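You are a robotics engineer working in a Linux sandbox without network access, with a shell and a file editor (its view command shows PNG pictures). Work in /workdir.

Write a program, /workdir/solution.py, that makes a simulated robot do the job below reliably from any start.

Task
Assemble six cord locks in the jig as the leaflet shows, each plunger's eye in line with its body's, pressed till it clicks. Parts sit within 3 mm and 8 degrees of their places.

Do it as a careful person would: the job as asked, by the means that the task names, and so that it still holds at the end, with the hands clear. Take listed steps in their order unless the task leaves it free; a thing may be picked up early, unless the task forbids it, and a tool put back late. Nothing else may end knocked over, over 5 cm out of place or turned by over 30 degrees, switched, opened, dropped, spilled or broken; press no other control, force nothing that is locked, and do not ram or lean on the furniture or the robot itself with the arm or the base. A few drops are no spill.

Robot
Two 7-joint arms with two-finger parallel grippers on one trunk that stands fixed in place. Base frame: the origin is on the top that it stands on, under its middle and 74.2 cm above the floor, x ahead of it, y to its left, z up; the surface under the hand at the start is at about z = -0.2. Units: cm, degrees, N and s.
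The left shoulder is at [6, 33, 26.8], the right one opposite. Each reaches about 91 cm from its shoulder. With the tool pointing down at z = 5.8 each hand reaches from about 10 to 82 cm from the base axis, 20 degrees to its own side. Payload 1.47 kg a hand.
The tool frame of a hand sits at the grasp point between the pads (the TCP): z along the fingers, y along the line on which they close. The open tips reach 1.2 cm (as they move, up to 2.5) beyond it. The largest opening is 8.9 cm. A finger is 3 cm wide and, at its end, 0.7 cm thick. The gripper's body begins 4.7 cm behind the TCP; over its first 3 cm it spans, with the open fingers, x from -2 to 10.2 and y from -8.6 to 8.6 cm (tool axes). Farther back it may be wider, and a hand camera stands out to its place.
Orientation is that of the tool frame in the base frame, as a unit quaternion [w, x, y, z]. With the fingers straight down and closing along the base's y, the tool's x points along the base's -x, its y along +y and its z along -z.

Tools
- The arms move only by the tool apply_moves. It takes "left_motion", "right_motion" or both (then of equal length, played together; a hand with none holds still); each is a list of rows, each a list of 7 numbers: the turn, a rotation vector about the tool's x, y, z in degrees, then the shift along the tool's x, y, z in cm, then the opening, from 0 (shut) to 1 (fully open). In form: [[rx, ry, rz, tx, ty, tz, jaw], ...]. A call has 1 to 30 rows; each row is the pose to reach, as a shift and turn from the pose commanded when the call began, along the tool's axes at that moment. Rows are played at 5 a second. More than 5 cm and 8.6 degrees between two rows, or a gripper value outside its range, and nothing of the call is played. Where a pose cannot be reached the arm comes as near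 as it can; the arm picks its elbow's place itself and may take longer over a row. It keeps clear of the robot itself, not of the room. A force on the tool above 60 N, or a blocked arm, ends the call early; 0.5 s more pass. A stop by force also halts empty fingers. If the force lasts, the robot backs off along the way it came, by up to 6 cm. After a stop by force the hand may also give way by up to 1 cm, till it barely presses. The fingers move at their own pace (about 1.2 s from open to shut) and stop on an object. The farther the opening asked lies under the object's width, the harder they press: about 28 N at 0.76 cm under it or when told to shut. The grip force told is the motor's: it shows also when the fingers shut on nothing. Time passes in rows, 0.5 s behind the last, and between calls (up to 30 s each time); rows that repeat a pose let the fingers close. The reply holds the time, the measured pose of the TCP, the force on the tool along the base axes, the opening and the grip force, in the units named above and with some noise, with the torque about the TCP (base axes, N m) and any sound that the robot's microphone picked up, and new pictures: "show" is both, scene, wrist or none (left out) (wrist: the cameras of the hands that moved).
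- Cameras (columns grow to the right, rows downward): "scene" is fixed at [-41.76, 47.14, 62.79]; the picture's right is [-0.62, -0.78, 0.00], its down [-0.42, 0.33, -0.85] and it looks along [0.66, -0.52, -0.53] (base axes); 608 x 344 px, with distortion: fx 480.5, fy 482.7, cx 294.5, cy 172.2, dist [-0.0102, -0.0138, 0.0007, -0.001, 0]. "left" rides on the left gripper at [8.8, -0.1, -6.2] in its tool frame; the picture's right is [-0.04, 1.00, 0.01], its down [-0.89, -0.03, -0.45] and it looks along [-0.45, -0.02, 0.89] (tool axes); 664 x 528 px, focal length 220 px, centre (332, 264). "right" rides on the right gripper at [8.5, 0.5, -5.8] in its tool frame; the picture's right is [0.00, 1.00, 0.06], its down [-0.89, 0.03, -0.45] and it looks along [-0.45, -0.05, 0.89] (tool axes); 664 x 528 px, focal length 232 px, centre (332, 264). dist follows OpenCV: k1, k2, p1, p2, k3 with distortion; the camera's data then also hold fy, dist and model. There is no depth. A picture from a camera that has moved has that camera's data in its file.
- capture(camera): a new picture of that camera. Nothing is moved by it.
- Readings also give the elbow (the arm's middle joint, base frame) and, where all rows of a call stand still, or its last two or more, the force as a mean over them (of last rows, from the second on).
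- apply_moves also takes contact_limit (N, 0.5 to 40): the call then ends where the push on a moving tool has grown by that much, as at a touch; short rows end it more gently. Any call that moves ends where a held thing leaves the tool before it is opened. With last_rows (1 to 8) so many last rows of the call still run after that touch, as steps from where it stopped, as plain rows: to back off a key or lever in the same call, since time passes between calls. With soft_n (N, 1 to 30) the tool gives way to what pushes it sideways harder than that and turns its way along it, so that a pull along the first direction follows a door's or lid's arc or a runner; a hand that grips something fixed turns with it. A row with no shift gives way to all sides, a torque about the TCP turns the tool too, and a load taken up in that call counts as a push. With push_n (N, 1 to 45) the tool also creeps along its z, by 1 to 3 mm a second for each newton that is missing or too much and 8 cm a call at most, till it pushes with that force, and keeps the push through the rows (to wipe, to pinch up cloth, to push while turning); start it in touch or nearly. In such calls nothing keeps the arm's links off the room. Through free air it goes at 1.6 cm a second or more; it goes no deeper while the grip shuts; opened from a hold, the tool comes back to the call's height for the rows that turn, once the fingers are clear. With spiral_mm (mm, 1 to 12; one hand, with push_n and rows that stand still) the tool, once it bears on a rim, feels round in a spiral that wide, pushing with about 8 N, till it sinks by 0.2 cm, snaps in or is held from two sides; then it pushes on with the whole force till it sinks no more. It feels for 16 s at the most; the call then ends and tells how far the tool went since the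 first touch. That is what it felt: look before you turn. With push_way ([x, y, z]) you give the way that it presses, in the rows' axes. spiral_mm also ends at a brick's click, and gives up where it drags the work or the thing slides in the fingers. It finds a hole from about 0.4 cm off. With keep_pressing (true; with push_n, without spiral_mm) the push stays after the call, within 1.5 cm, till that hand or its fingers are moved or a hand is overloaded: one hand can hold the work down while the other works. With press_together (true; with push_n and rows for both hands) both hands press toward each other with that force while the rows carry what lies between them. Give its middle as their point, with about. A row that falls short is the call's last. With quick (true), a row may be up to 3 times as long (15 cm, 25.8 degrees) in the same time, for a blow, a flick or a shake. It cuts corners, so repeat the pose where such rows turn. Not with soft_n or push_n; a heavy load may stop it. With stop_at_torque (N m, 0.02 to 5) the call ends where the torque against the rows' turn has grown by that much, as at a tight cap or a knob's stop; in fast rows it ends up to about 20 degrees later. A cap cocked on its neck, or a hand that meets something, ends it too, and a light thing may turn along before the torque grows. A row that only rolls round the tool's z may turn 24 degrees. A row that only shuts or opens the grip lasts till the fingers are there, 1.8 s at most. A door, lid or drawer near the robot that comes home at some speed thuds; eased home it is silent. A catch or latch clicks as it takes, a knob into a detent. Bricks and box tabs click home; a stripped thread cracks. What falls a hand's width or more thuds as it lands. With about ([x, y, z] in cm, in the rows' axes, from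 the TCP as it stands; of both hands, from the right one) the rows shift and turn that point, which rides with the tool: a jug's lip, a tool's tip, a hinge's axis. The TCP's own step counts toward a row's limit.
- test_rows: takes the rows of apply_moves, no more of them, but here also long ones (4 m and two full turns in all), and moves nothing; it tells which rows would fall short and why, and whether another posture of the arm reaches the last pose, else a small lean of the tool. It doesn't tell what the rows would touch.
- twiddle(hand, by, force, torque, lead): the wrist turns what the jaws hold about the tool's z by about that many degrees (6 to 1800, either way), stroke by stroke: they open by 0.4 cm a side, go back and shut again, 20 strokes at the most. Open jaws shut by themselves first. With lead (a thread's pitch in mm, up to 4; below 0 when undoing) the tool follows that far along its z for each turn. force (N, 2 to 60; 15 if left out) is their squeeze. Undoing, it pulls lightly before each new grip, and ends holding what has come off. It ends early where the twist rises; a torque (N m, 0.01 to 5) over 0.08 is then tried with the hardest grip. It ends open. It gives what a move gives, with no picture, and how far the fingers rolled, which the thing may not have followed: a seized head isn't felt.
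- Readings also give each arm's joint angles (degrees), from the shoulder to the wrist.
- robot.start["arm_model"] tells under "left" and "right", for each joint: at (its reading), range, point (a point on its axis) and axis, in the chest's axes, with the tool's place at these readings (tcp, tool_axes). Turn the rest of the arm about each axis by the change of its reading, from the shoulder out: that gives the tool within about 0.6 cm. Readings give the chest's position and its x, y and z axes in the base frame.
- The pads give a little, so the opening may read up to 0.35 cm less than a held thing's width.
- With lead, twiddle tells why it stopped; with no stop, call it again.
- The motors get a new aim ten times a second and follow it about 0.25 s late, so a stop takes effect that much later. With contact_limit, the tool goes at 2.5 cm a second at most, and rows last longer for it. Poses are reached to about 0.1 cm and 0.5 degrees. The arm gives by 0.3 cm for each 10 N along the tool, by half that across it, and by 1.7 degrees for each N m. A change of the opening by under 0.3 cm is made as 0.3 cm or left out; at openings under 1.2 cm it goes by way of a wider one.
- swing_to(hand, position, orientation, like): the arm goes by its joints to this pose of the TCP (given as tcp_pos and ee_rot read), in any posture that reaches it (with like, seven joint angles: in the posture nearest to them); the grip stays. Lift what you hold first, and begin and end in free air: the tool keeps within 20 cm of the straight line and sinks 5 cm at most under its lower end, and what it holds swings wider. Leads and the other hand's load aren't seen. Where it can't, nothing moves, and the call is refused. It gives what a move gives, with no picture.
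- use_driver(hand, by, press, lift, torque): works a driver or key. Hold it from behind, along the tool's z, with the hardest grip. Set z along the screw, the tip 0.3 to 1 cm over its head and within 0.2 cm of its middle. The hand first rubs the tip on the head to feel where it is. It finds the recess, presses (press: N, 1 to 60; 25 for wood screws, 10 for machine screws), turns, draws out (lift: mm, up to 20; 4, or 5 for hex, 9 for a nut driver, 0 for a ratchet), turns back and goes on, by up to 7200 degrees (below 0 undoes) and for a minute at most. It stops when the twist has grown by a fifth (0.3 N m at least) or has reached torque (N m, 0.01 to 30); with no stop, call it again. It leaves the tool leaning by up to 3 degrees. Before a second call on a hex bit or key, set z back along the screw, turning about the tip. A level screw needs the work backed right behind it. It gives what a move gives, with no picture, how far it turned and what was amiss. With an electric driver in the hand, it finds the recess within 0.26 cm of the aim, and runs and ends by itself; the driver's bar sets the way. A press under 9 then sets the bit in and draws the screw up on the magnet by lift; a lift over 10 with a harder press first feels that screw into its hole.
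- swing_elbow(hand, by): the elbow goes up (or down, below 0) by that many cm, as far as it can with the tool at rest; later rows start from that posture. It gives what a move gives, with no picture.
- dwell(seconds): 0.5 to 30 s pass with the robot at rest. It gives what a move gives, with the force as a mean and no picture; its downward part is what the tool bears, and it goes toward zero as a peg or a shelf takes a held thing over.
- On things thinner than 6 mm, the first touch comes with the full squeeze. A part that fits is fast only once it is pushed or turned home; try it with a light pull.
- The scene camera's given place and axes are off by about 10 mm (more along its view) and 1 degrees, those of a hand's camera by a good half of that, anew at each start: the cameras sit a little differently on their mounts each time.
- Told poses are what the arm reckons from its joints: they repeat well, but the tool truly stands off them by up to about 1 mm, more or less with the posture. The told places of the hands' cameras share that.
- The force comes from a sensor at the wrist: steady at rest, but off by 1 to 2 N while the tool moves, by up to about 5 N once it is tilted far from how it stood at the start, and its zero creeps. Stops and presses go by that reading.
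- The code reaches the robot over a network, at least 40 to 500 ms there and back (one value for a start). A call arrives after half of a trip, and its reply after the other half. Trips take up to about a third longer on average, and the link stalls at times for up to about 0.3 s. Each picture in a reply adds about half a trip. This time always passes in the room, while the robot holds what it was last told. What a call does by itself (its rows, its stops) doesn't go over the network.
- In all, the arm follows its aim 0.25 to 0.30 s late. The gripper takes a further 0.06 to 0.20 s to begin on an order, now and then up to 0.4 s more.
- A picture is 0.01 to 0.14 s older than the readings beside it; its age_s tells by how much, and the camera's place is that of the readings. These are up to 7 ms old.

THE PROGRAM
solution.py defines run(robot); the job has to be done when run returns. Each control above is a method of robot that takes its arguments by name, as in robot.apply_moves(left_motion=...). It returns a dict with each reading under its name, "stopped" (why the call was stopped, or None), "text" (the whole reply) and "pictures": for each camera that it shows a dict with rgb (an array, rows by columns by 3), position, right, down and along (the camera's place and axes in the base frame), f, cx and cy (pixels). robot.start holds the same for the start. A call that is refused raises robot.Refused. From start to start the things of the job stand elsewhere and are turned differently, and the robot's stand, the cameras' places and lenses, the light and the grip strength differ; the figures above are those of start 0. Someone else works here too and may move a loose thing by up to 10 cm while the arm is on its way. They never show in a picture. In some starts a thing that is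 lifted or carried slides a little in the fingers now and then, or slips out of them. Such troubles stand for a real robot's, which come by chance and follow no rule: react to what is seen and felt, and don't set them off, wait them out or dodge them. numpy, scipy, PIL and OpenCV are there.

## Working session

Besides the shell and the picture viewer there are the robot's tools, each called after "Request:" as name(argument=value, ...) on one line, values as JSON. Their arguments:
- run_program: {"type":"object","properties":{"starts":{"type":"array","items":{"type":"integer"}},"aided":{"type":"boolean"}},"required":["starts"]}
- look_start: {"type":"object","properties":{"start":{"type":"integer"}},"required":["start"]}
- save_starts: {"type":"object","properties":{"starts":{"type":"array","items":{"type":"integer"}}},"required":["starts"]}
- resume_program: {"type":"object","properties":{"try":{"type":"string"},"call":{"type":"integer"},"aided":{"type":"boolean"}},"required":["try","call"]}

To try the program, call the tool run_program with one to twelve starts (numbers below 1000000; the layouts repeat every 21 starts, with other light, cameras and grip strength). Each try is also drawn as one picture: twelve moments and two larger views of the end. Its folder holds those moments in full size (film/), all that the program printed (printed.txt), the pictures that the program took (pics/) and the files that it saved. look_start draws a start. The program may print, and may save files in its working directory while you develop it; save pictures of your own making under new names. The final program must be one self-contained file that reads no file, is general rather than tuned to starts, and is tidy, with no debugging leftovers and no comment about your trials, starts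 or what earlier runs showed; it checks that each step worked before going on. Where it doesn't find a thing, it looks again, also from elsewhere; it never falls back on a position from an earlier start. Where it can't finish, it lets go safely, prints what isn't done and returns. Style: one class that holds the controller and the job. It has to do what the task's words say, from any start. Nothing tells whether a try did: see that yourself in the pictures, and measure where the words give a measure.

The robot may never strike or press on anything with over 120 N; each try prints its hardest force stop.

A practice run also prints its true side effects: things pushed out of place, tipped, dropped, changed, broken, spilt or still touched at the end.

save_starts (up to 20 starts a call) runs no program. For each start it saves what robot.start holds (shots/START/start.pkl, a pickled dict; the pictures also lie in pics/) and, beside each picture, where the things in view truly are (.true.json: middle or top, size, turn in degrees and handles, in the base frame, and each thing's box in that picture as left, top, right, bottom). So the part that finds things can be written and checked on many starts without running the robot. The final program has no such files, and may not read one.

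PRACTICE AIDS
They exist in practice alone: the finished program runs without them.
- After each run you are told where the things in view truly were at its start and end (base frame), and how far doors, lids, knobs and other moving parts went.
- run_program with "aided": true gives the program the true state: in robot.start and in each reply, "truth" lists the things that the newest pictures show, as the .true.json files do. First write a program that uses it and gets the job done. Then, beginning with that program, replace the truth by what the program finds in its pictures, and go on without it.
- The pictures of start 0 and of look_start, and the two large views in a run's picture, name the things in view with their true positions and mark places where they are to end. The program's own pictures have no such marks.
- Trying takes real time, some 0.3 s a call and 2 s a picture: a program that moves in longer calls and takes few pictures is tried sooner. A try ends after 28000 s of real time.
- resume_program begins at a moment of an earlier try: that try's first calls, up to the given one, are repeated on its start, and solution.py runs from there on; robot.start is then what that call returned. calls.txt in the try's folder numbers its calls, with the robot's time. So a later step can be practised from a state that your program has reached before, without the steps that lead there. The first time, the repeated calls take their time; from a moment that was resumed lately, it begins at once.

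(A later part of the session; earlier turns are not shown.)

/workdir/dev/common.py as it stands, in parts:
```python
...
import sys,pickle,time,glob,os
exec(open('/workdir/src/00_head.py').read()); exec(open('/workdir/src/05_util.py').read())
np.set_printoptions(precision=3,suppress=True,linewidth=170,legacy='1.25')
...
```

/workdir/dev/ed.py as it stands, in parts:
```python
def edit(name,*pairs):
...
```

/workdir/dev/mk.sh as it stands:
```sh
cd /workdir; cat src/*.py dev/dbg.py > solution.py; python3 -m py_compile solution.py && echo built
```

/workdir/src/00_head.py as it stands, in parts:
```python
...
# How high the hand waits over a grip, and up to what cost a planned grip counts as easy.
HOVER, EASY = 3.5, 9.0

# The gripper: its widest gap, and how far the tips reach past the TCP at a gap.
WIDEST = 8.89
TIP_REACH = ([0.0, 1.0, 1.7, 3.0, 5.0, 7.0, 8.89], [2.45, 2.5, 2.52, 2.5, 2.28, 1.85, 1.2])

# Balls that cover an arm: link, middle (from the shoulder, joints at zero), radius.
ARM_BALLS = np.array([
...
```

```bash
cd /workdir && cat src/52_leaflet.py src/54_racks.py src/56_parts.py; cat dev/ed.py dev/data.py; ps aux | grep t28 | head
```

```text
    def read_leaflet(self):
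        """The colours of the six dots in the view from above, from left to right, or None."""
        step, left = 0.08, -32
        points = self.grid(self.leaflet.pose, (left, -left), (1, 28), step)
        coarse, solids = points[:150:10, 200:600:10], self.jig_boxes() + self.trunk
        views = [view for view in self.views if self.in_sight(view, coarse, solids).mean() > 0.4]
        views = sorted(views, key=lambda view: np.linalg.norm(view.pose[:3, 3] - points[70, 520]))[:8]
        whites = [np.median(self.pick_pixels(view.rgb, self.project(view, coarse))
                            [self.in_sight(view, coarse, solids)], axis=0) for view in views]
        sheet = self.overlay(views, [np.float32(view.rgb / white) for view, white in zip(views, whites)],
                             points, solids)[0]
        sheet = cv2.GaussianBlur(sheet, None, 1.5)
        vivid = np.ptp(sheet, axis=2)
        best = (0, None, None, None)
        for pitch in np.arange(14, 28, 0.2):
            beside = [np.roll(vivid, side * round(pitch / 2), axis) for side in (1, -1) for axis in (0, 1)]
            dots, offsets = vivid - np.max(beside, axis=0), np.int32(np.round((np.arange(6) - 2.5) * pitch))
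            six = np.array([np.roll(dots, -offset, 1) for offset in offsets])
            score = six.min(0) + 0.3 * six.mean(0)
            row, column = np.unravel_index(score.argmax(), score.shape)
            if score[row, column] > best[0]:
                best = score[row, column], pitch * step, row, column + offsets
        score, pitch, row, columns = best
        if score < 0.08:
            return None
        self.leaflet = Record(pose=self.leaflet.pose @ pose_of((left + columns.mean() * step - 8.2 * pitch) * X),
                              width=26 * pitch, height=16.5 * pitch)
        self.dbg = score, sheet[row, columns]
        return [colour_name(rgb) for rgb in sheet[row, columns]]

    def edge_map(self, points):
        """How well the pictures agree on an edge at each point of a grid, at twice its normal's angle."""
        total, count = 0, 0.3
        for view in self.views:
            top = np.log(self.pick_pixels(view.rgb, self.project(view, points)) + np.float32(15))
            slope = cv2.Sobel(top, -1, 1, 0) + 1j * cv2.Sobel(top, -1, 0, 1)
            weight = self.weight(view, points, self.trunk)
            total = total + weight * np.sum(slope ** 2, 2) / (np.sum(np.abs(slope) ** 2, 2) + 0.15)
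            count = count + weight
        return total / count

    def weight(self, view, points, solids=()):
        """How much a picture counts at the points of a grid."""
        distance = np.linalg.norm(points - view.pose[:3, 3], axis=-1)
        return self.in_sight(view, points, solids) * (25 / np.maximum(distance, 22)) ** 3

    def find_racks(self):
        """Boxes round the two empty racks, which lie flat or stand on an edge."""
        step, centre, guesses = 0.2, 220, []
        for size in (RACK, np.take(RACK, [0, 2, 1])):
            length, width, height = np.multiply(size, self.scale)
            middle = np.r_[placed(self.jig.pose, np.array([[4, 8, 0]]))[0, :2], self.table + height]
            points = self.grid(pose_of(middle), *[(-centre * step, (centre + 0.5) * step)] * 2, step)
            edges = self.edge_map(points) * (clearance(points[..., None, :] - height * Z, 0, self.jig_boxes()) > 0.1)
            a, b = round(length / 2 / step), round(width / 2 / step - 0.3)
            for yaw in np.arange(0, 180, 1.0):
                turned = cv2.warpAffine(np.float32(np.real(edges * np.exp(-2j * np.radians(yaw)))),
                                        cv2.getRotationMatrix2D((centre, centre), yaw, 1), None)
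                along, across = cv2.blur(-turned, (a, 1)), cv2.dilate(cv2.blur(turned, (1, 2 * b - 1)), None)
                sides = np.array([np.roll(along, (i * b, j * (a // 2)), (0, 1)) for i in (1, -1) for j in (1, -1)]
                                 + [np.roll(across, j * a, 1) for j in (1, -1)])
                score = (sides.min(0) + sides.mean(0)) / 2
                for row, column in np.argwhere((score > 0.1) & (score == cv2.dilate(score, np.ones((41, 41))))):
                    place = middle + turn(Z, yaw) @ [(column - centre) * step, (row - centre) * step, -height / 2]
                    guesses.append((score[row, column],
                                    box(pose_of(place, turn(Z, yaw)), [length / 2, width / 2, height / 2], 0.3)))
        self.racks = []
        for _, rack in sorted(guesses, key=lambda guess: -guess[0]):
            spine = placed(rack.pose, np.linspace([-1, 0, -0.8], [1, 0, -0.8], 20) * rack.half)
            if len(self.racks) < 2 and clearance(spine, 0.5, self.racks + self.jig_boxes()) > 0:
                shape = make_shape([(plate(*2 * rack.half[:2], 0.15), -rack.half[2], rack.half[2])])
                rack.pose = self.fit(shape, rack.pose, 1, self.nearest_views(rack.pose[:3, 3], 12),
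                                     (0.2, 0.2, 0, 0, 0, 1, 0), (3, 2))[0]
                self.racks.append(rack)

    # ------------------------------------------------------- finding the parts

    def part_box(self, part):
        shape = SHAPES[part.kind]
        return box(part.pose @ pose_of(shape.middle * self.scale), shape.half * self.scale,
                   shape.half[1] * self.scale)

    def part_boxes(self, but=None):
        return [self.part_box(part) for part in self.parts if part is not but]

    def middle(self, part):
        return self.part_box(part).pose[:3, 3]

    def floor(self, points):
        """The height of what a part would rest on at these places."""
        heights = np.full(points.shape[:-1], self.table)
        for solid in self.jig_boxes() + self.racks + self.feet:
            under = box_distance(points * [1, 1, 0] + solid.pose[2, 3] * Z, solid) < 0
            heights = np.where(under, np.maximum(heights, solid.pose[2, 3] + solid.half[2]), heights)
        return heights

    def tints(self, view, points):
        """How much more of each colour the picture has at these points than wood or grey have."""
        image = cv2.transform(np.log(view.rgb + np.float32(10)), np.float32(list(TINTS.values())))
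        nearest = points.reshape(-1, 3)[np.linalg.norm(points - view.pose[:3, 3], axis=-1).argmin()]
        table = self.grid(pose_of([*nearest[:2], self.table]), (-10, 10), (-10, 10), 0.7)
        wood = self.pick_pixels(image, self.project(view, table))[self.in_sight(view, table, self.screens())]
        image -= np.maximum(np.median(wood if len(wood) else image[-1], axis=0), [0.15, 0.15, 0.15, -9])
        image[..., 3] *= 1 - cv2.dilate(np.uint8(cv2.blur(image[..., 2], (3, 3)) > 0.35), np.ones((5, 5)))
        return dict(zip(TINTS, cv2.split(self.pick_pixels(image, self.project(view, points)))))

    def find_spots(self, views, centre, half):
        """Places round a centre where the pictures agree on a small patch of one of the colours."""
        step, screens = 0.15, self.screens()
        points = self.grid(pose_of(centre, self.jig.pose[:3, :3]), *np.outer(half, [-1, 1]), step)
        points[..., 2] = self.floor(points) + 0.6
        bare = clearance(points[..., None, :] * [1, 1, 0] + self.table * Z, 0.2, screens) > 0
        maps, seen = dict.fromkeys(TINTS, 0), 0.05
        for view in views:
            weight = np.float32(self.weight(view, points, screens))
            maps = {colour: maps[colour] + weight * tint for colour, tint in self.tints(view, points).items()}
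            seen = seen + weight
        vivid = np.max([maps[colour] for colour in HUES], axis=0) / seen
        bare &= cv2.dilate(np.uint8(vivid > 0.5), np.ones((5, 5))) == 0
        spots = []
        for colour in TINTS:
            tint, steel = maps[colour] / seen, colour == "steel"
            known = np.float32((seen > 0.3) & (bare | (not steel)))
            hoop = cv2.circle(np.zeros((31, 31), np.float32), (15, 15), 7 if steel else 13, 1, 2)
            around = np.sqrt(cv2.filter2D(known * np.maximum(tint, 0) ** 2, -1, hoop).clip(0)
                             / (cv2.filter2D(known, -1, hoop) + 1))
            score = cv2.GaussianBlur(known * tint, None, 2 if steel else 3) - around * (1.5 if steel else 0.7)
            peaks = (score == cv2.dilate(score, np.ones((13, 13)))) & (score > (0.04 if steel else 0.15))
            spots += [Record(colour=colour, place=points[i, j], score=score[i, j])
                      for i, j in np.argwhere(peaks & (steel | (tint == vivid)))]
        return sorted(spots, key=lambda spot: -spot.score)

    def resting(self, kind, rotation, place):
        """The pose of a part that rests with its middle over a place."""
        shape = SHAPES[kind]
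        lowest = ((shape.points - shape.middle) @ rotation[2]).min() * self.scale
        in_nest = np.linalg.norm((placed(self.jig.pose, NESTS * self.scale) - place)[:, :2], axis=1).min() < 0.7
        height = self.floor(place) - lowest - (in_nest and abs(rotation[2, 2]) > 0.9) * NEST_DEPTH * self.scale
        return pose_of([*place[:2], height], rotation) @ pose_of(-shape.middle * self.scale)

    def match_patch(self, colour, kind, poses, views, solids, reach=0.8):
        """Shift the poses over the level to cover a colour: the best score, its pose, the colour's strength."""
        shape, step, half = SHAPES[kind], 0.06 if kind == "spring" else 0.1, 32
        centre, margin = placed(poses[0], shape.middle[None] * self.scale)[0], round(reach / step)
        points = self.grid(pose_of(centre), *[np.array([-half - margin, half + margin + 0.5]) * step] * 2, step)
        weights, tints = [], []
        for view in views:
            eye = view.pose[:3, 3]
            behind = eye + (points - eye) * (eye[2] - self.table) / (eye[2] - centre[2])
            weights.append(np.float32(self.weight(view, behind if colour == "steel" else points, solids)))
            tints.append(weights[-1] * self.tints(view, points)[colour].clip(-0.1, 0.6))
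        best = (0, poses[0], 0)
        for pose in poses:
            covered, size = np.zeros((2, 2 * margin + 1, 2 * margin + 1)) + 1e-3
            for view, weight, tint in zip(views, weights, tints):
                eye, drawn = view.pose[:3, 3], np.zeros((2 * half + 1,) * 2, np.uint8)
                for hull in shape.hulls:
                    rays = placed(pose, hull * self.scale) - eye
                    flat = (eye - centre + rays * (centre[2] - eye[2]) / rays[:, 2:])[:, :2]
                    flat = np.int32((flat / step + half) * 16)
                    if kind == "spring":
                        coils = np.int32(np.linspace(*np.split(flat, 2), 8))
                        coils = np.int32(coils * 0.9 + coils.mean(1, keepdims=True) * 0.1)
                        cv2.polylines(drawn, coils, True, 255, 1, cv2.LINE_AA, 4)
                    else:
                        cv2.fillConvexPoly(drawn, cv2.convexHull(flat), 255, cv2.LINE_8, 4)
                drawn = cv2.GaussianBlur(drawn / np.float32(255), None, 0.1 / step)
                covered = covered + cv2.matchTemplate(tint, drawn, cv2.TM_CCORR)
                size = size + cv2.matchTemplate(weight, drawn ** 2, cv2.TM_CCORR).clip(0)
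            score = cv2.resize(covered / np.sqrt(size), None, fx=5, fy=5, interpolation=cv2.INTER_CUBIC)
            _, top, _, at = cv2.minMaxLoc(score)
            if top > best[0]:
                shift = ((np.array(at) - 2) / 5 - margin) * step
                best = top, pose_of([*shift, 0]) @ pose, top / np.sqrt(size[at[1] // 5, at[0] // 5] + 1)
        return best

    def face_the_marks(self, part, views):
        """Turn a part about its axis, and a body end over end, to where the pictures show its holes."""
        middle, (holes, facings, steps) = SHAPES[part.kind].middle, MARKS[part.kind].transpose(1, 0, 2)
        poses = spun(part.pose, np.arange(-90, 90, 3.0))
        if part.kind == "body":
            poses = np.r_[poses, poses @ pose_of(2 * middle * self.scale, turn(X, 180))]
        score = 0
        for view in views:
            places = [placed(poses, (holes + side * steps) * self.scale) for side in (0, 1, -1)]
            hole, *walls = (np.log(self.pick_pixels(view.rgb, self.project(view, place)) + 15.0) for place in places)
            darker, paler = (np.min([(wall - hole) @ mix for wall in walls], axis=0).clip(0)
                             for mix in ((0.5, 0.5, 0.5), TINTS[part.colour]))
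            contrast = paler + darker * (np.sum(holes * facings, 1) > 0)
            square = np.sum(unit(view.pose[:3, 3] - places[0]) * (facings @ poses[:, :3, :3].transpose(0, 2, 1)), 2)
            score = score + np.sum(contrast * np.clip(square - 0.3, 0, 0.25)
                                   * self.weight(view, places[0], self.screens()), axis=1)
        part.pose = poses[np.argmax(score)]
        roll = wrap(angle_about(part.pose[:3, 2], part.pose[:3, 1], Z), 180)
        if 45 < tilt(part.pose) < 135 and abs(roll) < 25:
            part.pose = spun(part.pose, roll)

    def refit(self, part, views):
        """Correct the pose of a resting part by the pictures; tell how well it then fits."""
        solids = self.screens() + self.part_boxes(but=part)
        if part.kind == "spring":
            poses = [self.resting("spring", turn(Z, yaw) @ part.pose[:3, :3], self.middle(part))
                     for yaw in (range(-12, 13, 2) if tilt(part.pose) > 45 else [0])]
            _, part.pose, strength = self.match_patch("steel", "spring", poses, views[:8], solids)
            return min(1, 3 * strength)
        part.pose, _, quality = self.fit(SHAPES[part.kind], part.pose, self.scale, views[:8],
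                                         (0.3, 0.3, 0.05, 0, 0, 8, 0), (3, 2, 2), solids)
        return quality

    def identify(self, spot, views):
        """The part that lies at a spot: its kind, its pose and how well the pictures bear that out."""
        views = self.nearest_views(spot.place + 0.5 * Z, 16, views)
        steel, guesses = spot.colour == "steel", []
        solids = self.screens() + self.part_boxes()
        for kind in ("spring",) if steel else ("body", "plunger"):
            for lean in TILTS[kind]:
                yaws = [0] if lean % 180 == 0 else range(0, 360 if kind == "plunger" else 180, 10)
                poses = [self.resting(kind, turn(Z, yaw) @ turn(X, lean), spot.place) for yaw in yaws]
                cover, pose, _ = self.match_patch(spot.colour, kind, poses, views[:8], solids)
                guesses.append((cover, Record(kind=kind, colour=spot.colour, pose=pose, nest=None, tries=0)))
        most = max(cover for cover, _ in guesses)
        guesses = [(cover / max(most, 1e-6), part) for cover, part in guesses if cover >= 0.8 * most]
        for _, part in guesses:
            for _ in range(2):
                if not steel:
                    self.face_the_marks(part, views)
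                part.quality = self.refit(part, views)
        return max(guesses, key=lambda guess: guess[0] + (0 if steel else guess[1].quality))[1]

    def take_stock(self, views, centre, half):
        """Note anew which loose parts lie in an area, up to as many as a set has."""
        area = box(pose_of(centre, self.jig.pose[:3, :3]), [*half, 99])
        self.parts = [part for part in self.parts if part.nest or box_distance(self.middle(part), area) > 0]
        for spot in self.find_spots(views, centre, np.add(half, 3)):
            if box_distance(spot.place, area) > 0.5 or clearance(spot.place[None], 0.2, self.part_boxes()) < 0:
                continue
            part = self.identify(spot, views)
            alike = sum((known.kind, known.colour) == (part.kind, part.colour) for known in self.parts)
            if part.quality > 0.4 and alike < (6 if part.kind == "spring" else 3):
                self.parts.append(part)

    def fence_in(self):
        """Count the bench beyond the job's own things as taken by other people's."""
        marks = [self.middle(part) for part in self.parts] + [0 * X, self.leaflet.pose[:3, 3]]
        marks = placed(np.linalg.inv(self.jig.pose), np.array(marks))
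        self.fences = [box(self.jig.pose @ pose_of(way * ((marks @ way).max() + gap + 50) - JIG_HEIGHT * Z),
                           np.abs(way) * -100 + [150, 150, height])
                       for way in (X, -X, Y) for gap, height in ((2.7, 3.5), (8, 13))]

    def views_of(self, part):
        """Two close pictures of a part, aslant and from both sides of its eye."""
        eye = angle_about(Z, X, part.pose[:3, 0]) + 90
        bearings = (None, eye + 90) if part.kind == "spring" else (eye - 35, eye + 35)
        views = [self.look_at(self.middle(part) + 0.5 * Z, 13, bearing=bearing) for bearing in bearings]
        return [view for view in views if view]

    def search(self, place):
        """Look over the bench round a place, and note anew what lies there."""
        place = np.r_[place[:2], self.table + 2]
        around = [place + turn(Z, way) @ X * 9 for way in range(45, 360, 90)]
        views = [self.look_at(spot, 20) for spot in [place, *around]]
        self.take_stock([view for view in views if view], place, (14, 14))
        self.fence_in()
def edit(name,*pairs):
    p=name if name.startswith('/') else '/workdir/src/'+name; s=open(p).read()
    for a,b in pairs:
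        if isinstance(a,tuple):
            i=s.index(a[0]); j=s.index(a[1],i+1) if a[1] else len(s); s=s[:i]+b+s[j:]
        else:
            assert a in s,(name,a)
            s=s.replace(a,b)
    open(p,'w').write(s)
exec(open('/workdir/dev/meas.py').read())
def load(s,path=None):
    path=path or sorted(glob.glob(f'/workdir/runs/02[012]_start{s}/J.pkl'))[-1]
    d,L,log=pickle.load(open(path,'rb'))
    J=CordLockJob(d['robot']); d.pop('trunk'); J.__dict__.update(d)
    for v in J.views: J.locate_view(v)
    J.leaflet.width=90; J.leaflet.height=30
    T={}
    for v in J.views:
        for t in getattr(v,'truth',None) or []:
            T[(t['name'],tuple(np.round(t['centre'],0)))]=t
    for t in J.robot.start.get('truth',[]): T.setdefault((t['name'],tuple(np.round(t['centre'],0))),t)
    out=[]
    for t in T.values():
        if not any(u['name']==t['name'] and np.linalg.norm(np.subtract(u['centre'],t['centre']))<0.4 for u in out): out.append(t)
    J.truth=out
    return J,L
def ready(s):
    J,L=load(s); f=f'/workdir/dev/cache/r{s}.pkl'
    if not os.path.exists(f):
        J.order=J.read_leaflet(); J.find_racks(); pickle.dump((J.order,J.leaflet,J.racks),open(f,'wb'))
    J.order,J.leaflet,J.racks=pickle.load(open(f,'rb'))
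    return J
def each(f,items=range(21)):
    import multiprocessing as mp
    cv2.setNumThreads(1)
    return mp.Pool(2).map(f,items,1)
KINDS={'cord lock body':'body','small spring':'spring','loose plunger':'plunger'}
def crop(J,v,p,r=1.9,n=130,txt=''):
    c=J.project(v,p); half=r*v.f/((p-v.pose[:3,3])@v.pose[:3,2])
    x,y=np.meshgrid(*[np.linspace(-half,half,n)]*2)
    im=(255*np.clip(cv2.remap(v.rgb,np.float32(x+c[0]),np.float32(y+c[1]),cv2.INTER_CUBIC)/240,0,1)**.8).astype('u1')
    cv2.putText(im,f'{txt} {np.linalg.norm(p-v.pose[:3,3]):.0f}',(2,10),0,.35,(0,255,0)); return im
def stocked(s):
    J=ready(s); f=f'/workdir/dev/cache/stock{s}.pkl'
    for a in J.arms.values(): a.strains={}; a.gap=2.6
    if not os.path.exists(f):
        J.take_stock(J.views,placed(J.jig.pose,np.array([[5,0,0]]))[0],(39,27)); pickle.dump(J.parts,open(f,'wb'))
    J.parts=pickle.load(open(f,'rb')); J.fence_in()
    J.nests=[Record(number=i+1,colour=c,seat=pose_of((NESTS[i]-NEST_DEPTH*Z)*J.scale),parts=[]) for i,c in enumerate(J.order)]
    return J
agent     3924  0.0  0.0   4320  2652 ?        S    20:15   0:00 grep t28
```

```bash
cd /workdir && python3 - <<'E'
exec(open('dev/ed.py').read())
edit('00_head.py',("HOVER, EASY = 3.5, 9.0\n","""HOVER, EASY = 3.5, 9.0

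# The force that counts as a touch, and the places beside its aim (across and along the line on
# which the fingers close) at which a part is tried when it meets a rim.
TOUCH = 5.5
AIMS = [(0, 0), (0.15, 0), (-0.15, 0), (0, 0.15), (0, -0.15), (0.3, 0), (-0.3, 0)]
"""))
E
sh dev/mk.sh
```

```text
built
```

Request:
run_program(starts=[0], aided=true)

```text
start 0: the program ran to its end; ended at 2263 s after 1610 calls; force stops 0; side effects: none; picture: runs/024_start0/film.png
truly, at the start (base frame, cm): cord lock body middle [34.3, -27.5, 1.1], turned -164.0 degrees; small spring middle [26.9, 27.7, 0.4], turned 83.0 degrees; cord lock body middle [16.0, 11.2, 1.1], turned 127.0 degrees; small spring middle [19.7, -2.4, 0.4], turned 29.0 degrees; small spring middle [19.9, 8.2, 0.4], turned 125.0 degrees; cord lock body middle [2.6, 9.6, 1.1], turned 50.0 degrees; small spring middle [18.3, 12.7, 0.4], turned 54.0 degrees; cord lock body middle [44.3, -16.5, 1.1], turned 9.0 degrees; small spring middle [41.4, 13.8, 0.4], turned -4.0 degrees; cord lock body middle [26.2, -21.4, 1.1], turned 176.0 degrees; small spring middle [17.0, 4.5, 0.4], turned -68.0 degrees; loose plunger middle [28.2, -2.0, 0.4], turned 179.0 degrees; loose plunger middle [18.0, 30.5, 0.4], turned 150.0 degrees; loose plunger middle [11.3, 5.7, 0.4], turned 107.0 degrees; loose plunger middle [33.0, 8.1, 0.4], turned 128.0 degrees; loose plunger middle [25.1, 36.8, 0.4], turned 139.0 degrees
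truly, at the end (base frame, cm): cord lock body middle [24.7, 6.5, 1.6], turned -85.0 degrees; cord lock body middle [25.1, 2.7, 1.6], turned 95.0 degrees; cord lock body middle [24.4, 10.2, 1.6], turned -85.0 degrees; cord lock body middle [24.0, 13.9, 1.6], turned 95.0 degrees; cord lock body middle [23.5, 21.4, 1.6], turned 95.0 degrees; cord lock body middle [23.8, 17.6, 1.6], turned 95.0 degrees; loose plunger middle [24.7, 6.5, 2.9], turned 95.0 degrees; loose plunger middle [25.1, 2.7, 2.9], turned -85.0 degrees; loose plunger middle [24.0, 13.9, 2.9], turned 97.0 degrees; loose plunger middle [24.4, 10.2, 2.9], turned -85.0 degrees; loose plunger middle [23.5, 21.4, 2.9], turned -85.0 degrees; loose plunger middle [23.8, 17.6, 2.9], turned -85.0 degrees
yaw 0.1 jigyaw 53.1 quality=0.62
#976 1729s plan red plunger [10.4 15.4  0.4] right cost 6.8 lean 30/51 camz -0.5 open 0.9 load [-0.25  0.    3.18] goal [25.04  2.76  1.93] 
Looking again, since the arm found no free way
#1199 1891s inspect red plunger [10.4 15.4  0.4] err [-0.05 -0.1   0.01] tilt 81/81 dyaw 0.4 jigyaw 53.1 quality=0.64
#1199 1891s aside red plunger [10.4 15.4  0.4] right cost 3.9 lean 0/0 camz 0.0 open 0.9 load [-1.69 -0.    2.37] goal [ 9.55 15.89  0.23] 
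Looking again, since the arm found no free way
#1420 2043s inspect red plunger [10.4 15.4  0.4] err [-0.03 -0.1   0.01] tilt 81/81 dyaw 0.1 jigyaw 53.1 quality=0.67
#1420 2043s aside red plunger [10.4 15.4  0.4] right cost 4.2 lean 22/22 camz 0.4 open 0.9 load [-2.74  0.    1.7 ] goal [ 9.43 15.15  0.23] 
#1422 2050s hover red plunger [10.4 15.4  0.4] err [-0.03 -0.1   0.01] tilt 81/81 dyaw 0.1 jigyaw 53.1 quality=0.68 moved=0.04
#1435 2075s inspect red plunger [10.4 15.4  0.4] err [ 0.02 -0.01  0.01] tilt 81/81 dyaw -0.7 jigyaw 7.1 quality=0.63
#1435 2075s plan red plunger [10.4 15.4  0.4] left cost 3.9 lean 38/44 camz 0.6 open 0.9 load [ 0.1  -0.    3.34] goal [25.04  2.76  1.93] 
Looking again, since the arm found no free way
#1576 2194s inspect red plunger [10.4 15.4  0.4] err [ 0.02 -0.01  0.03] tilt 81/81 dyaw -0.4 jigyaw 7.1 quality=0.61
#1576 2194s plan red plunger [10.4 15.4  0.4] right cost 4.7 lean 45/36 camz 0.7 open 0.9 load [-0.07  0.    3.48] goal [25.04  2.76  1.93] 
#1578 2199s hover red plunger [10.4 15.4  0.4] err [ 0.02 -0.01  0.03] tilt 81/81 dyaw -0.4 jigyaw 7.1 quality=0.72 moved=0.02
#1585 2213s over red plunger [25.1  2.7  6.4] err [0.06 0.02 0.02] tilt 0/0 dyaw -0.0 jigyaw 0.1 
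#1587 2219s lower red plunger [25.1  2.7  6.4]  x=0 y=0 short=0.07 depth=0.95 force=[ 0.  -1.6  1.1] stop=True
#1594 2232s exam red plunger [25.   2.8  2.9] err [-0.06 -0.02 -0.1 ] tilt 2/0 dyaw -0.7 jigyaw 0.1 quality=0.73
#1599 2241s press red plunger [25.   2.8  2.9]  force=[-1.8 -1.7 11.7] at=[0.06 0.13 0.01] heard=None
#1600 2243s press red plunger [25.   2.8  2.9]  force=[-1.8 -2.3 16.8] at=[ 0.03  0.12 -0.01] heard=None
#1601 2245s press red plunger [25.   2.8  2.9]  force=[-3.4 -3.4 24.5] at=[ 0.06  0.17 -0.04] heard=None
#1602 2246s press red plunger [25.   2.8  2.9]  force=[-3.9 -4.  30.2] at=[ 0.04  0.17 -0.14] heard=snap
#1608 2258s exam red plunger [25.   2.7  2.8] err [-0.08  0.01 -0.11] tilt 2/0 dyaw 0.7 jigyaw 0.1 quality=0.75
[True, True, True, True, True, True]
cpu 253
```

```bash
cd /workdir && grep -v "press\|inspect" runs/024_start0/printed.txt | cut -c1-170; cat /tmp/t28.txt
```

```text
#90 210s plan blue body [ 44.3 -16.5   1.1] right cost 0.3 lean 0/0 camz 0.0 open 0.9 load [-0.    0.    4.11] goal [23.43 21.35  0.33] 
#92 215s hover blue body [ 44.3 -16.5   1.1] err [-0.01  0.02 -0.04] tilt 0/0 dyaw -0.6 jigyaw -85.9 quality=0.73 moved=0.1
#98 226s over blue body [23.5 21.3  5.1] err [0.05 0.04 0.01] tilt 0/0 dyaw -1.0 jigyaw 1.1 
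#100 231s lower blue body [23.5 21.3  5.1]  x=0 y=0 short=0.67 depth=0.88 force=[ 0.   0.1 -0.1] stop=True
#103 237s lower blue body [23.5 21.3  5.1]  x=0.15 y=0 short=0.04 depth=0.88 force=[ 2.8 -0.2  1.9] stop=False
#109 247s exam blue body [23.4 21.4  1.6] err [ 0.   -0.04 -0.01] tilt 1/0 dyaw -0.3 jigyaw 0.1 quality=0.7
#111 250s bore blue body [23.4 21.4  1.6] err [ 0.   -0.04 -0.01] tilt 1/0 dyaw -0.3 jigyaw 0.1 coil=0.31 rim=1.19
#115 260s plan red body [ 26.2 -21.5   1. ] right cost 0.6 lean 15/15 camz -0.3 open 0.9 load [0.52 0.   4.05] goal [23.75 17.62  0.33] 
#117 268s hover red body [ 26.2 -21.5   1. ] err [ 0.01 -0.05 -0.07] tilt 0/0 dyaw 0.3 jigyaw 81.1 quality=0.68 moved=0.11
#123 280s over red body [23.7 17.6  5.1] err [ 0.02  0.01 -0.04] tilt 0/0 dyaw 3.0 jigyaw -2.9 
#125 286s lower red body [23.7 17.6  5.1]  x=0 y=0 short=0.01 depth=0.88 force=[ 0.  -1.5  4.1] stop=False
#131 297s exam red body [23.7 17.6  1.6] err [-0.05  0.04 -0.02] tilt 0/0 dyaw 1.1 jigyaw -2.9 quality=0.67
#133 300s bore red body [23.7 17.6  1.6] err [-0.05  0.04 -0.02] tilt 0/0 dyaw 1.1 jigyaw -2.9 coil=0.52 rim=1.48
#137 312s plan yellow body [ 8.3 -6.9  1. ] left cost 3.4 lean 15/15 camz -0.3 open 0.9 load [-0.02  0.    4.05] goal [24.07 13.9   0.33] 
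#143 328s hover yellow body [ 8.3 -6.9  1. ] err [ 6.    1.88 -0.05] tilt 0/0 dyaw -1.6 jigyaw -43.9 quality=0.13 moved=0.06
Looking again, since the body is not where it was
#183 379s plan yellow body [2.6 9.6 1.1] right cost 4.2 lean 15/15 camz -0.3 open 0.9 load [-0.56  0.    4.05] goal [24.07 13.9   0.33] 
Looking again, since the arm found no free way
#253 457s plan yellow body [2.6 9.7 1.1] right cost 2.8 lean 0/0 camz 0.0 open 0.9 load [-1.08  0.    4.11] goal [24.07 13.9   0.33] 
#258 473s hover yellow body [2.6 9.7 1.1] err [ 0.03  0.06 -0.03] tilt 0/0 dyaw 1.1 jigyaw -44.9 quality=0.76 moved=0.02
#265 485s over yellow body [24.1 13.9  5.1] err [-0.02  0.08  0.  ] tilt 0/0 dyaw -0.3 jigyaw 0.1 
#267 491s lower yellow body [24.1 13.9  5.1]  x=0 y=0 short=0.08 depth=0.88 force=[0.1 0.4 3.2] stop=False
#273 500s exam yellow body [24.1 13.9  1.6] err [-0.05 -0.03  0.01] tilt 0/0 dyaw 1.1 jigyaw 0.1 quality=0.76
#275 503s bore yellow body [24.1 13.9  1.6] err [-0.05 -0.03  0.01] tilt 0/0 dyaw 1.1 jigyaw 0.1 coil=0.39 rim=1.95
#283 520s plan yellow body [ 2.3 -8.8  1.1] left cost 5.5 lean 15/15 camz -0.3 open 0.9 load [-0.56 -0.    4.05] goal [24.39 10.18  0.33] 
#288 537s hover yellow body [ 2.3 -8.8  1.1] err [ 0.05 -0.01 -0.05] tilt 0/0 dyaw -0.1 jigyaw -43.9 quality=0.62 moved=0.13
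#295 549s over yellow body [24.5 10.2  5.1] err [ 0.07  0.03 -0.02] tilt 0/0 dyaw -1.0 jigyaw 1.1 
#297 555s lower yellow body [24.5 10.2  5.1]  x=0 y=0 short=0.03 depth=0.88 force=[0.6 0.6 1.3] stop=True
#303 566s exam yellow body [24.4 10.2  1.6] err [-0.04 -0.04  0.02] tilt 1/0 dyaw 0.5 jigyaw 1.1 quality=0.7
#305 569s bore yellow body [24.4 10.2  1.6] err [-0.04 -0.04  0.02] tilt 1/0 dyaw 0.5 jigyaw 1.1 coil=0.3 rim=1.26
#311 583s plan blue body [ 34.3 -27.5   1.1] right cost 0.0 lean 0/0 camz 0.0 open 0.9 load [0.   0.   4.11] goal [24.71  6.46  0.33] 
#313 592s hover blue body [ 34.3 -27.5   1.1] err [-0.01  0.03 -0.03] tilt 0/0 dyaw -0.6 jigyaw -78.9 quality=0.74 moved=0.09
#320 605s over blue body [24.7  6.5  5.1] err [-0.02  0.    0.  ] tilt 0/0 dyaw 0.9 jigyaw -0.9 
#322 611s lower blue body [24.7  6.5  5.1]  x=0 y=0 short=0.02 depth=0.88 force=[ 0.2 -0.2  0.1] stop=True
#328 621s exam blue body [24.7  6.5  1.6] err [ 0.02 -0.02  0.01] tilt 1/0 dyaw 0.0 jigyaw -0.9 quality=0.72
#330 624s bore blue body [24.7  6.5  1.6] err [ 0.02 -0.02  0.01] tilt 1/0 dyaw 0.0 jigyaw -0.9 coil=0.32 rim=1.1
#334 630s plan red body [16.  11.1  1. ] right cost 0.1 lean 0/0 camz 0.0 open 0.9 load [0.   0.   4.11] goal [25.03  2.74  0.33] 
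#336 635s hover red body [16.  11.1  1. ] err [-0.03 -0.07 -0.06] tilt 0/0 dyaw -0.1 jigyaw 32.1 quality=0.76 moved=0.07
#343 647s over red body [25.   2.7  5.1] err [ 0.01  0.02 -0.06] tilt 0/0 dyaw -1.1 jigyaw 1.1 
#345 653s lower red body [25.   2.7  5.1]  x=0 y=0 short=0.02 depth=0.88 force=[-0.1 -0.1 -0.1] stop=True
#351 663s exam red body [25.   2.8  1.6] err [-0.06 -0.04 -0.03] tilt 0/0 dyaw 0.4 jigyaw 1.1 quality=0.68
#353 666s bore red body [25.   2.8  1.6] err [-0.06 -0.04 -0.03] tilt 0/0 dyaw 0.4 jigyaw 1.1 coil=0.46 rim=1.49
#357 671s plan steel spring [17.   4.5  0.4] right cost 1.7 lean 0/0 camz 0.0 open 0.9 load [-0.54  0.    3.16] goal [23.4  21.35  2.34] 
#359 679s hover steel spring [17.   4.5  0.4] err [-0.01 -0.02 -0.02] tilt 0/0 dyaw 68.0 jigyaw 17.1 quality=1 moved=0.04
#365 690s over steel spring [23.4 21.3  6.5] err [ 0.03 -0.05 -0.06] tilt 0/0 dyaw 67.9 jigyaw 52.1 
#367 694s lower steel spring [23.4 21.3  6.5]  x=0 y=0 short=0.02 depth=0.54 force=[ 0.1 -0.4 -0.7] stop=False
#371 700s bore blue body [23.4 21.4  1.6] err [-0.1  -0.04 -0.01] tilt 1/0 dyaw -0.3 jigyaw 0.1 coil=0.3 rim=1.2
#375 708s plan steel spring [19.7 -2.4  0.4] right cost 1.3 lean 0/0 camz 0.0 open 0.9 load [ 0.   -0.    3.16] goal [23.75 17.64  2.34] 
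#377 714s hover steel spring [19.7 -2.4  0.4] err [ 0.03 -0.01 -0.02] tilt 0/0 dyaw -29.0 jigyaw -65.9 quality=1 moved=0.04
#383 728s over steel spring [23.8 17.6  6.5] err [ 0.02  0.01 -0.05] tilt 0/0 dyaw -29.1 jigyaw 59.1 
#385 733s lower steel spring [23.8 17.6  6.5]  x=0 y=0 short=0.04 depth=0.54 force=[-0.7 -0.4 -0.8] stop=False
#389 739s bore red body [23.7 17.6  1.6] err [-0.05  0.04 -0.02] tilt 0/0 dyaw 1.1 jigyaw -2.9 coil=0.36 rim=1.49
#393 744s plan steel spring [26.9 27.7  0.4] right cost 2.3 lean 0/0 camz 0.0 open 0.9 load [0.   0.   3.16] goal [24.05 13.87  2.34] 
#395 756s hover steel spring [26.9 27.7  0.4] err [-0.03 -0.03 -0.02] tilt 0/0 dyaw -83.0 jigyaw -11.9 quality=0.96 moved=0.03
#401 768s over steel spring [24.1 13.9  6.5] err [ 0.05 -0.04 -0.07] tilt 0/0 dyaw -83.0 jigyaw 83.1 
#403 773s lower steel spring [24.1 13.9  6.5]  x=0 y=0 short=0.05 depth=0.54 force=[-0.2 -0.4 -0.5] stop=False
#407 779s bore yellow body [24.1 13.9  1.6] err [ 0.05 -0.03  0.01] tilt 0/0 dyaw 1.1 jigyaw 0.1 coil=0.18 rim=1.45
#461 813s plan steel spring [18.3 12.6  0.4] right cost 1.5 lean 0/0 camz 0.0 open 0.9 load [0.   0.   3.16] goal [24.38 10.14  2.34] 
#463 821s hover steel spring [18.3 12.6  0.4] err [-0.01 -0.06 -0.02] tilt 0/0 dyaw -54.0 jigyaw -40.9 quality=1 moved=0.03
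#469 833s over steel spring [24.4 10.1  6.5] err [ 0.02  0.02 -0.02] tilt 0/0 dyaw -54.2 jigyaw 54.1 
#471 838s lower steel spring [24.4 10.1  6.5]  x=0 y=0 short=0.02 depth=0.54 force=[-0.4  0.3 -0.8] stop=False
#475 844s bore yellow body [24.4 10.2  1.6] err [-0.04 -0.04  0.02] tilt 1/0 dyaw 0.5 jigyaw 1.1 coil=0.21 rim=1.6
#481 857s plan steel spring [41.4 13.8  0.4] left cost 1.3 lean 0/0 camz 0.0 open 0.9 load [0.   0.   3.16] goal [24.73  6.46  2.34] 
#483 862s hover steel spring [41.4 13.8  0.4] err [ 0.02 -0.03 -0.02] tilt 0/0 dyaw 4.0 jigyaw 81.1 quality=0.9 moved=0.04
#489 872s over steel spring [24.8  6.4  6.5] err [-0.05  0.    0.02] tilt 0/0 dyaw 3.7 jigyaw -63.9 
#491 877s lower steel spring [24.8  6.4  6.5]  x=0 y=0 short=0.08 depth=0.54 force=[0.9 0.3 0.8] stop=False
#495 884s bore blue body [24.7  6.5  1.6] err [ 0.02 -0.02  0.01] tilt 1/0 dyaw 0.0 jigyaw -0.9 coil=0.15 rim=1.13
#499 892s plan steel spring [19.9  8.2  0.4] left cost 1.2 lean 0/0 camz 0.0 open 0.9 load [0.54 0.   3.16] goal [25.04  2.76  2.34] 
#501 900s hover steel spring [19.9  8.2  0.4] err [ 0.05  0.02 -0.02] tilt 0/0 dyaw 55.0 jigyaw 30.1 quality=0.89 moved=0.02
#507 912s over steel spring [25.1  2.7  6.5] err [-0.01 -0.05 -0.  ] tilt 0/0 dyaw 54.8 jigyaw -54.9 
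#509 917s lower steel spring [25.1  2.7  6.5]  x=0 y=0 short=0.02 depth=0.54 force=[0.8 0.2 0.8] stop=False
#513 924s bore red body [25.   2.8  1.6] err [ 0.04 -0.04 -0.03] tilt 0/0 dyaw 0.4 jigyaw 1.1 coil=0.26 rim=1.36
#518 936s aside blue plunger [25.  36.8  0.4] left cost 6.7 lean 0/0 camz 0.0 open 0.9 load [-0.59  0.    2.16] goal [ 20.21 -19.2    0.23] 
#522 945s hover blue plunger [25.  36.8  0.4] err [-0.06 -0.01  0.01] tilt 81/81 dyaw -0.4 jigyaw 44.1 quality=0.61 moved=0.08
#561 986s plan blue plunger [ 21.  -19.9   0.4] right cost 6.4 lean 38/43 camz 0.6 open 0.9 load [ 0.1  -0.    3.34] goal [23.4  21.35  1.93] 
Looking again, since the arm found no free way
#578 1022s aside blue plunger [ 21.  -19.9   0.4] left cost 4.2 lean 0/0 camz 0.0 open 0.9 load [-0.59  0.    2.16] goal [ 12.11 -16.08   0.23] 
#580 1030s hover blue plunger [ 21.  -19.9   0.4] err [-0.05  0.03  0.03] tilt 81/81 dyaw -0.4 jigyaw -45.9 quality=0.7 moved=0.06
#593 1057s plan blue plunger [ 13.1 -16.    0.4] left cost 4.2 lean 38/44 camz -0.6 open 0.9 load [-0.1  -0.    3.34] goal [23.4  21.35  1.93] 
#596 1065s hover blue plunger [ 13.1 -16.    0.4] err [-0.07 -0.01 -0.01] tilt 81/81 dyaw -0.7 jigyaw -0.9 quality=0.63 moved=0.12
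#603 1079s over blue plunger [23.4 21.3  6.4] err [ 5.44 -9.16  6.04] tilt 0/81 dyaw -55.0 jigyaw 55.1 
#605 1085s lower blue plunger [23.4 21.3  6.4]  x=0 y=0 short=0.06 depth=0.95 force=[0.5 0.8 2.6] stop=True
#612 1099s exam blue plunger [23.4 21.4  3. ] err [ 0.01 -0.04 -0.04] tilt 2/0 dyaw -0.7 jigyaw 0.1 quality=0.7
#627 1137s exam blue plunger [23.4 21.4  2.8] err [-0.05 -0.04 -0.08] tilt 1/0 dyaw -0.4 jigyaw 0.1 quality=0.67
#631 1148s plan red plunger [ 18.6 -12.6   0.4] left cost 3.4 lean 38/44 camz 0.6 open 0.9 load [0.1  0.   3.34] goal [23.75 17.64  1.93] 
#636 1161s hover red plunger [ 18.6 -12.6   0.4] err [-0.03  0.01 -0.  ] tilt 81/81 dyaw 0.3 jigyaw 2.1 quality=0.69 moved=0.07
#644 1176s over red plunger [23.8 17.6  6.4] err [-0.08  0.03 -0.08] tilt 0/0 dyaw -0.2 jigyaw 0.1 
#646 1182s lower red plunger [23.8 17.6  6.4]  x=0 y=0 short=0.0 depth=0.95 force=[0.1 1.1 2.7] stop=True
#652 1193s exam red plunger [23.8 17.7  2.9] err [-0.01 -0.03 -0.08] tilt 1/0 dyaw 0.7 jigyaw 0.1 quality=0.68
#665 1216s exam red plunger [23.7 17.7  2.8] err [-0.08  0.06 -0.1 ] tilt 2/0 dyaw -1.1 jigyaw 0.1 quality=0.72
#672 1232s plan yellow plunger [11.3  5.7  0.4] left cost 4.7 lean 45/36 camz 0.7 open 0.9 load [-0.07  0.    3.48] goal [24.05 13.87  1.93] 
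Looking again, since the arm found no free way
#686 1257s plan yellow plunger [11.3  5.7  0.4] right cost 5.5 lean 45/36 camz 0.7 open 0.9 load [-0.07  0.    3.48] goal [24.05 13.87  1.93] 
#689 1263s hover yellow plunger [11.3  5.7  0.4] err [-0.02 -0.02  0.03] tilt 81/81 dyaw 0.7 jigyaw 12.1 quality=0.6 moved=0.04
#695 1276s over yellow plunger [24.1 13.9  6.4] err [ 0.07 -0.03  0.02] tilt 0/1 dyaw 0.8 jigyaw -0.9 
#697 1282s lower yellow plunger [24.1 13.9  6.4]  x=0 y=0 short=-0.01 depth=0.95 force=[ 0.2 -0.7  1.1] stop=False
#703 1292s exam yellow plunger [24.  13.9  3. ] err [-0.06  0.03 -0.05] tilt 2/0 dyaw -1.0 jigyaw -0.9 quality=0.61
#716 1314s exam yellow plunger [24.1 13.9  2.9] err [-0.04 -0.06 -0.08] tilt 1/0 dyaw 0.5 jigyaw 2.1 quality=0.61
#729 1336s exam yellow plunger [24.1 13.9  2.8] err [ 0.05 -0.01 -0.09] tilt 2/0 dyaw -1.8 jigyaw 2.1 quality=0.65
#733 1342s plan yellow plunger [33.   8.   0.4] left cost 3.7 lean 38/44 camz 0.6 open 0.9 load [0.1  0.   3.34] goal [24.38 10.14  1.93] 
#737 1356s hover yellow plunger [33.   8.   0.4] err [-0.02 -0.07  0.04] tilt 81/81 dyaw -0.2 jigyaw 33.1 quality=0.69 moved=0.02
#743 1370s over yellow plunger [24.4 10.1  6.5] err [ 0.05  0.01 -0.02] tilt 0/0 dyaw -0.0 jigyaw 0.1 
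#745 1377s lower yellow plunger [24.4 10.1  6.5]  x=0 y=0 short=0.04 depth=0.95 force=[-0.1  1.5  2.4] stop=True
#751 1387s exam yellow plunger [24.4 10.1  2.9] err [-0.04  0.03 -0.09] tilt 2/0 dyaw -0.1 jigyaw 0.1 quality=0.7
#763 1407s exam yellow plunger [24.4 10.2  2.8] err [-0.05 -0.03 -0.09] tilt 3/0 dyaw -0.3 jigyaw 0.1 quality=0.72
#768 1420s aside blue plunger [28.2 -1.9  0.4] right cost 3.7 lean 8/8 camz -0.1 open 0.5 load [ 1.71 -0.    2.14] goal [ 9.41 15.39  0.23] 
#771 1431s hover blue plunger [28.2 -1.9  0.4] err [0.02 0.07 0.01] tilt 81/81 dyaw -0.1 jigyaw 84.1 quality=0.7 moved=0.14
Looking again, since the arm found no free way
#830 1495s aside blue plunger [28.3 -2.   0.4] right cost 4.3 lean 0/0 camz 0.0 open 0.5 load [1.15 0.   2.37] goal [11.38 15.36  0.23] 
#832 1503s hover blue plunger [28.3 -2.   0.4] err [ 0.02 -0.05  0.  ] tilt 81/81 dyaw 0.3 jigyaw 84.1 quality=0.7 moved=0.05
Looking again, since the arm found no free way
#891 1567s aside blue plunger [28.3 -1.9  0.4] right cost 5.4 lean 0/0 camz 0.0 open 0.5 load [1.15 0.   2.37] goal [ 9.71 16.08  0.23] 
#893 1576s hover blue plunger [28.3 -1.9  0.4] err [0.04 0.07 0.03] tilt 81/81 dyaw -0.3 jigyaw 84.1 quality=0.7 moved=0.11
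#907 1601s plan blue plunger [10.4 15.4  0.4] left cost 4.0 lean 38/43 camz -0.6 open 0.9 load [-0.1   0.    3.34] goal [24.73  6.46  1.93] 
#914 1615s hover blue plunger [10.4 15.4  0.4] err [-0.02  0.    0.03] tilt 81/81 dyaw 0.1 jigyaw -50.9 quality=0.62 moved=0.08
#921 1629s over blue plunger [24.8  6.4  6.5] err [ 0.06 -0.02 -0.03] tilt 0/0 dyaw 0.3 jigyaw 0.1 
#923 1635s lower blue plunger [24.8  6.4  6.5]  x=0 y=0 short=0.01 depth=0.95 force=[-1.2  2.   3.7] stop=False
#929 1646s exam blue plunger [24.7  6.5  2.9] err [ 0.01 -0.03 -0.06] tilt 2/0 dyaw -3.0 jigyaw 0.1 quality=0.7
#943 1670s exam blue plunger [24.7  6.5  2.8] err [ 0.01 -0.03 -0.07] tilt 2/0 dyaw -2.5 jigyaw 0.1 quality=0.72
#947 1684s aside red plunger [18.  30.4  0.4] right cost 7.7 lean 8/8 camz -0.1 open 0.9 load [-0.59  0.99  2.39] goal [ 9.9  14.52  0.23] 
#962 1704s hover red plunger [18.  30.4  0.4] err [ 0.02 -0.07  0.  ] tilt 81/81 dyaw -0.2 jigyaw 55.1 quality=0.66 moved=0.05
#976 1729s plan red plunger [10.4 15.4  0.4] right cost 6.8 lean 30/51 camz -0.5 open 0.9 load [-0.25  0.    3.18] goal [25.04  2.76  1.93] 
Looking again, since the arm found no free way
#1199 1891s aside red plunger [10.4 15.4  0.4] right cost 3.9 lean 0/0 camz 0.0 open 0.9 load [-1.69 -0.    2.37] goal [ 9.55 15.89  0.23] 
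Looking again, since the arm found no free way
#1420 2043s aside red plunger [10.4 15.4  0.4] right cost 4.2 lean 22/22 camz 0.4 open 0.9 load [-2.74  0.    1.7 ] goal [ 9.43 15.15  0.23] 
#1422 2050s hover red plunger [10.4 15.4  0.4] err [-0.03 -0.1   0.01] tilt 81/81 dyaw 0.1 jigyaw 53.1 quality=0.68 moved=0.04
#1435 2075s plan red plunger [10.4 15.4  0.4] left cost 3.9 lean 38/44 camz 0.6 open 0.9 load [ 0.1  -0.    3.34] goal [25.04  2.76  1.93] 
Looking again, since the arm found no free way
#1576 2194s plan red plunger [10.4 15.4  0.4] right cost 4.7 lean 45/36 camz 0.7 open 0.9 load [-0.07  0.    3.48] goal [25.04  2.76  1.93] 
#1578 2199s hover red plunger [10.4 15.4  0.4] err [ 0.02 -0.01  0.03] tilt 81/81 dyaw -0.4 jigyaw 7.1 quality=0.72 moved=0.02
#1585 2213s over red plunger [25.1  2.7  6.4] err [0.06 0.02 0.02] tilt 0/0 dyaw -0.0 jigyaw 0.1 
#1587 2219s lower red plunger [25.1  2.7  6.4]  x=0 y=0 short=0.07 depth=0.95 force=[ 0.  -1.6  1.1] stop=True
#1594 2232s exam red plunger [25.   2.8  2.9] err [-0.06 -0.02 -0.1 ] tilt 2/0 dyaw -0.7 jigyaw 0.1 quality=0.73
#1608 2258s exam red plunger [25.   2.7  2.8] err [-0.08  0.01 -0.11] tilt 2/0 dyaw 0.7 jigyaw 0.1 quality=0.75
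[True, True, True, True, True, True]
cpu 253
2 18 q1.00 24s b021200 s111111 p4555 p1[45. -0.] None>7.0 | p3[34. 23.] None>4.9
1 18 q0.86 25s b020010 s114111 p44445 p5[27. 29.] None>3.9
3 18 q1.00 22s b001000 s121111 p4443 p4[24.  2.] 13.0>5.8 | p6[43.  7.] None>4.5
4 18 q1.00 33s b105110 s112322 p5a55b p3[ 44. -12.] None>5.0
5 18 q0.79 33s b003004 s11111 p44434 s6[ 24. -17.] 12.2>9.7 | p6[35. 25.] None>5.0
6 18 q0.95 28s b010100 s361132 p48563 p2[33. 14.] None>3.6
7 18 q1.00 25s b201000 s111211 p6448 p4[29.  6.] None>None | p5[15. 19.] None>5.7
8 18 q1.00 25s b100000 s111211 p943 p1[18.  2.] None>6.4 | p2[15. -4.] None>3.9 | p5[26. 19.] None>None
10 18 q1.00 43s b000001 s212111 p4665 p2[19. 31.] None>4.4 | p5[21. 10.] None>3.8
11 18 q1.00 34s b001503 s411111 p54 p2[ 10. -10.] 14.3>8.4 | p3[ 19. -18.] None>5.5 | p4[47.  6.] None>4.4 | p6[31. 21.] None>4.9
13 18 q1.00 29s b010000 s13121 p645 s3[28.  2.] None>9.5 | p2[ 38. -20.] None>4.4 | p3[14. 12.] None>4.0 | p6[39.  3.] None>4.0
14 18 q0.92 36s b000100 s311112 p8438a4 
15 18 q1.00 21s b000000 s122112 p544847 
16 18 q1.00 49s b172800 s128135 p645 p1[46. 12.] None>6.3 | p2[ 9. 15.] None>5.3 | p3[25. 27.] None>5.4
17 18 q0.86 32s b010001 s111111 p7 p1[49.  1.] None>4.7 | p2[ 19. -30.] None>5.7 | p3[19. -0.] None>7.6 | p4[ 19. -24.] None>5.5 | p6[22. -5.] None>4.8
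18 18 q0.81 32s b000004 s131111 p54468 p6[32. 14.] None>4.1
19 18 q1.00 34s b004001 s111211 p6434 p4[34. -0.] None>4.0 | p5[23. 14.] None>5.7
```

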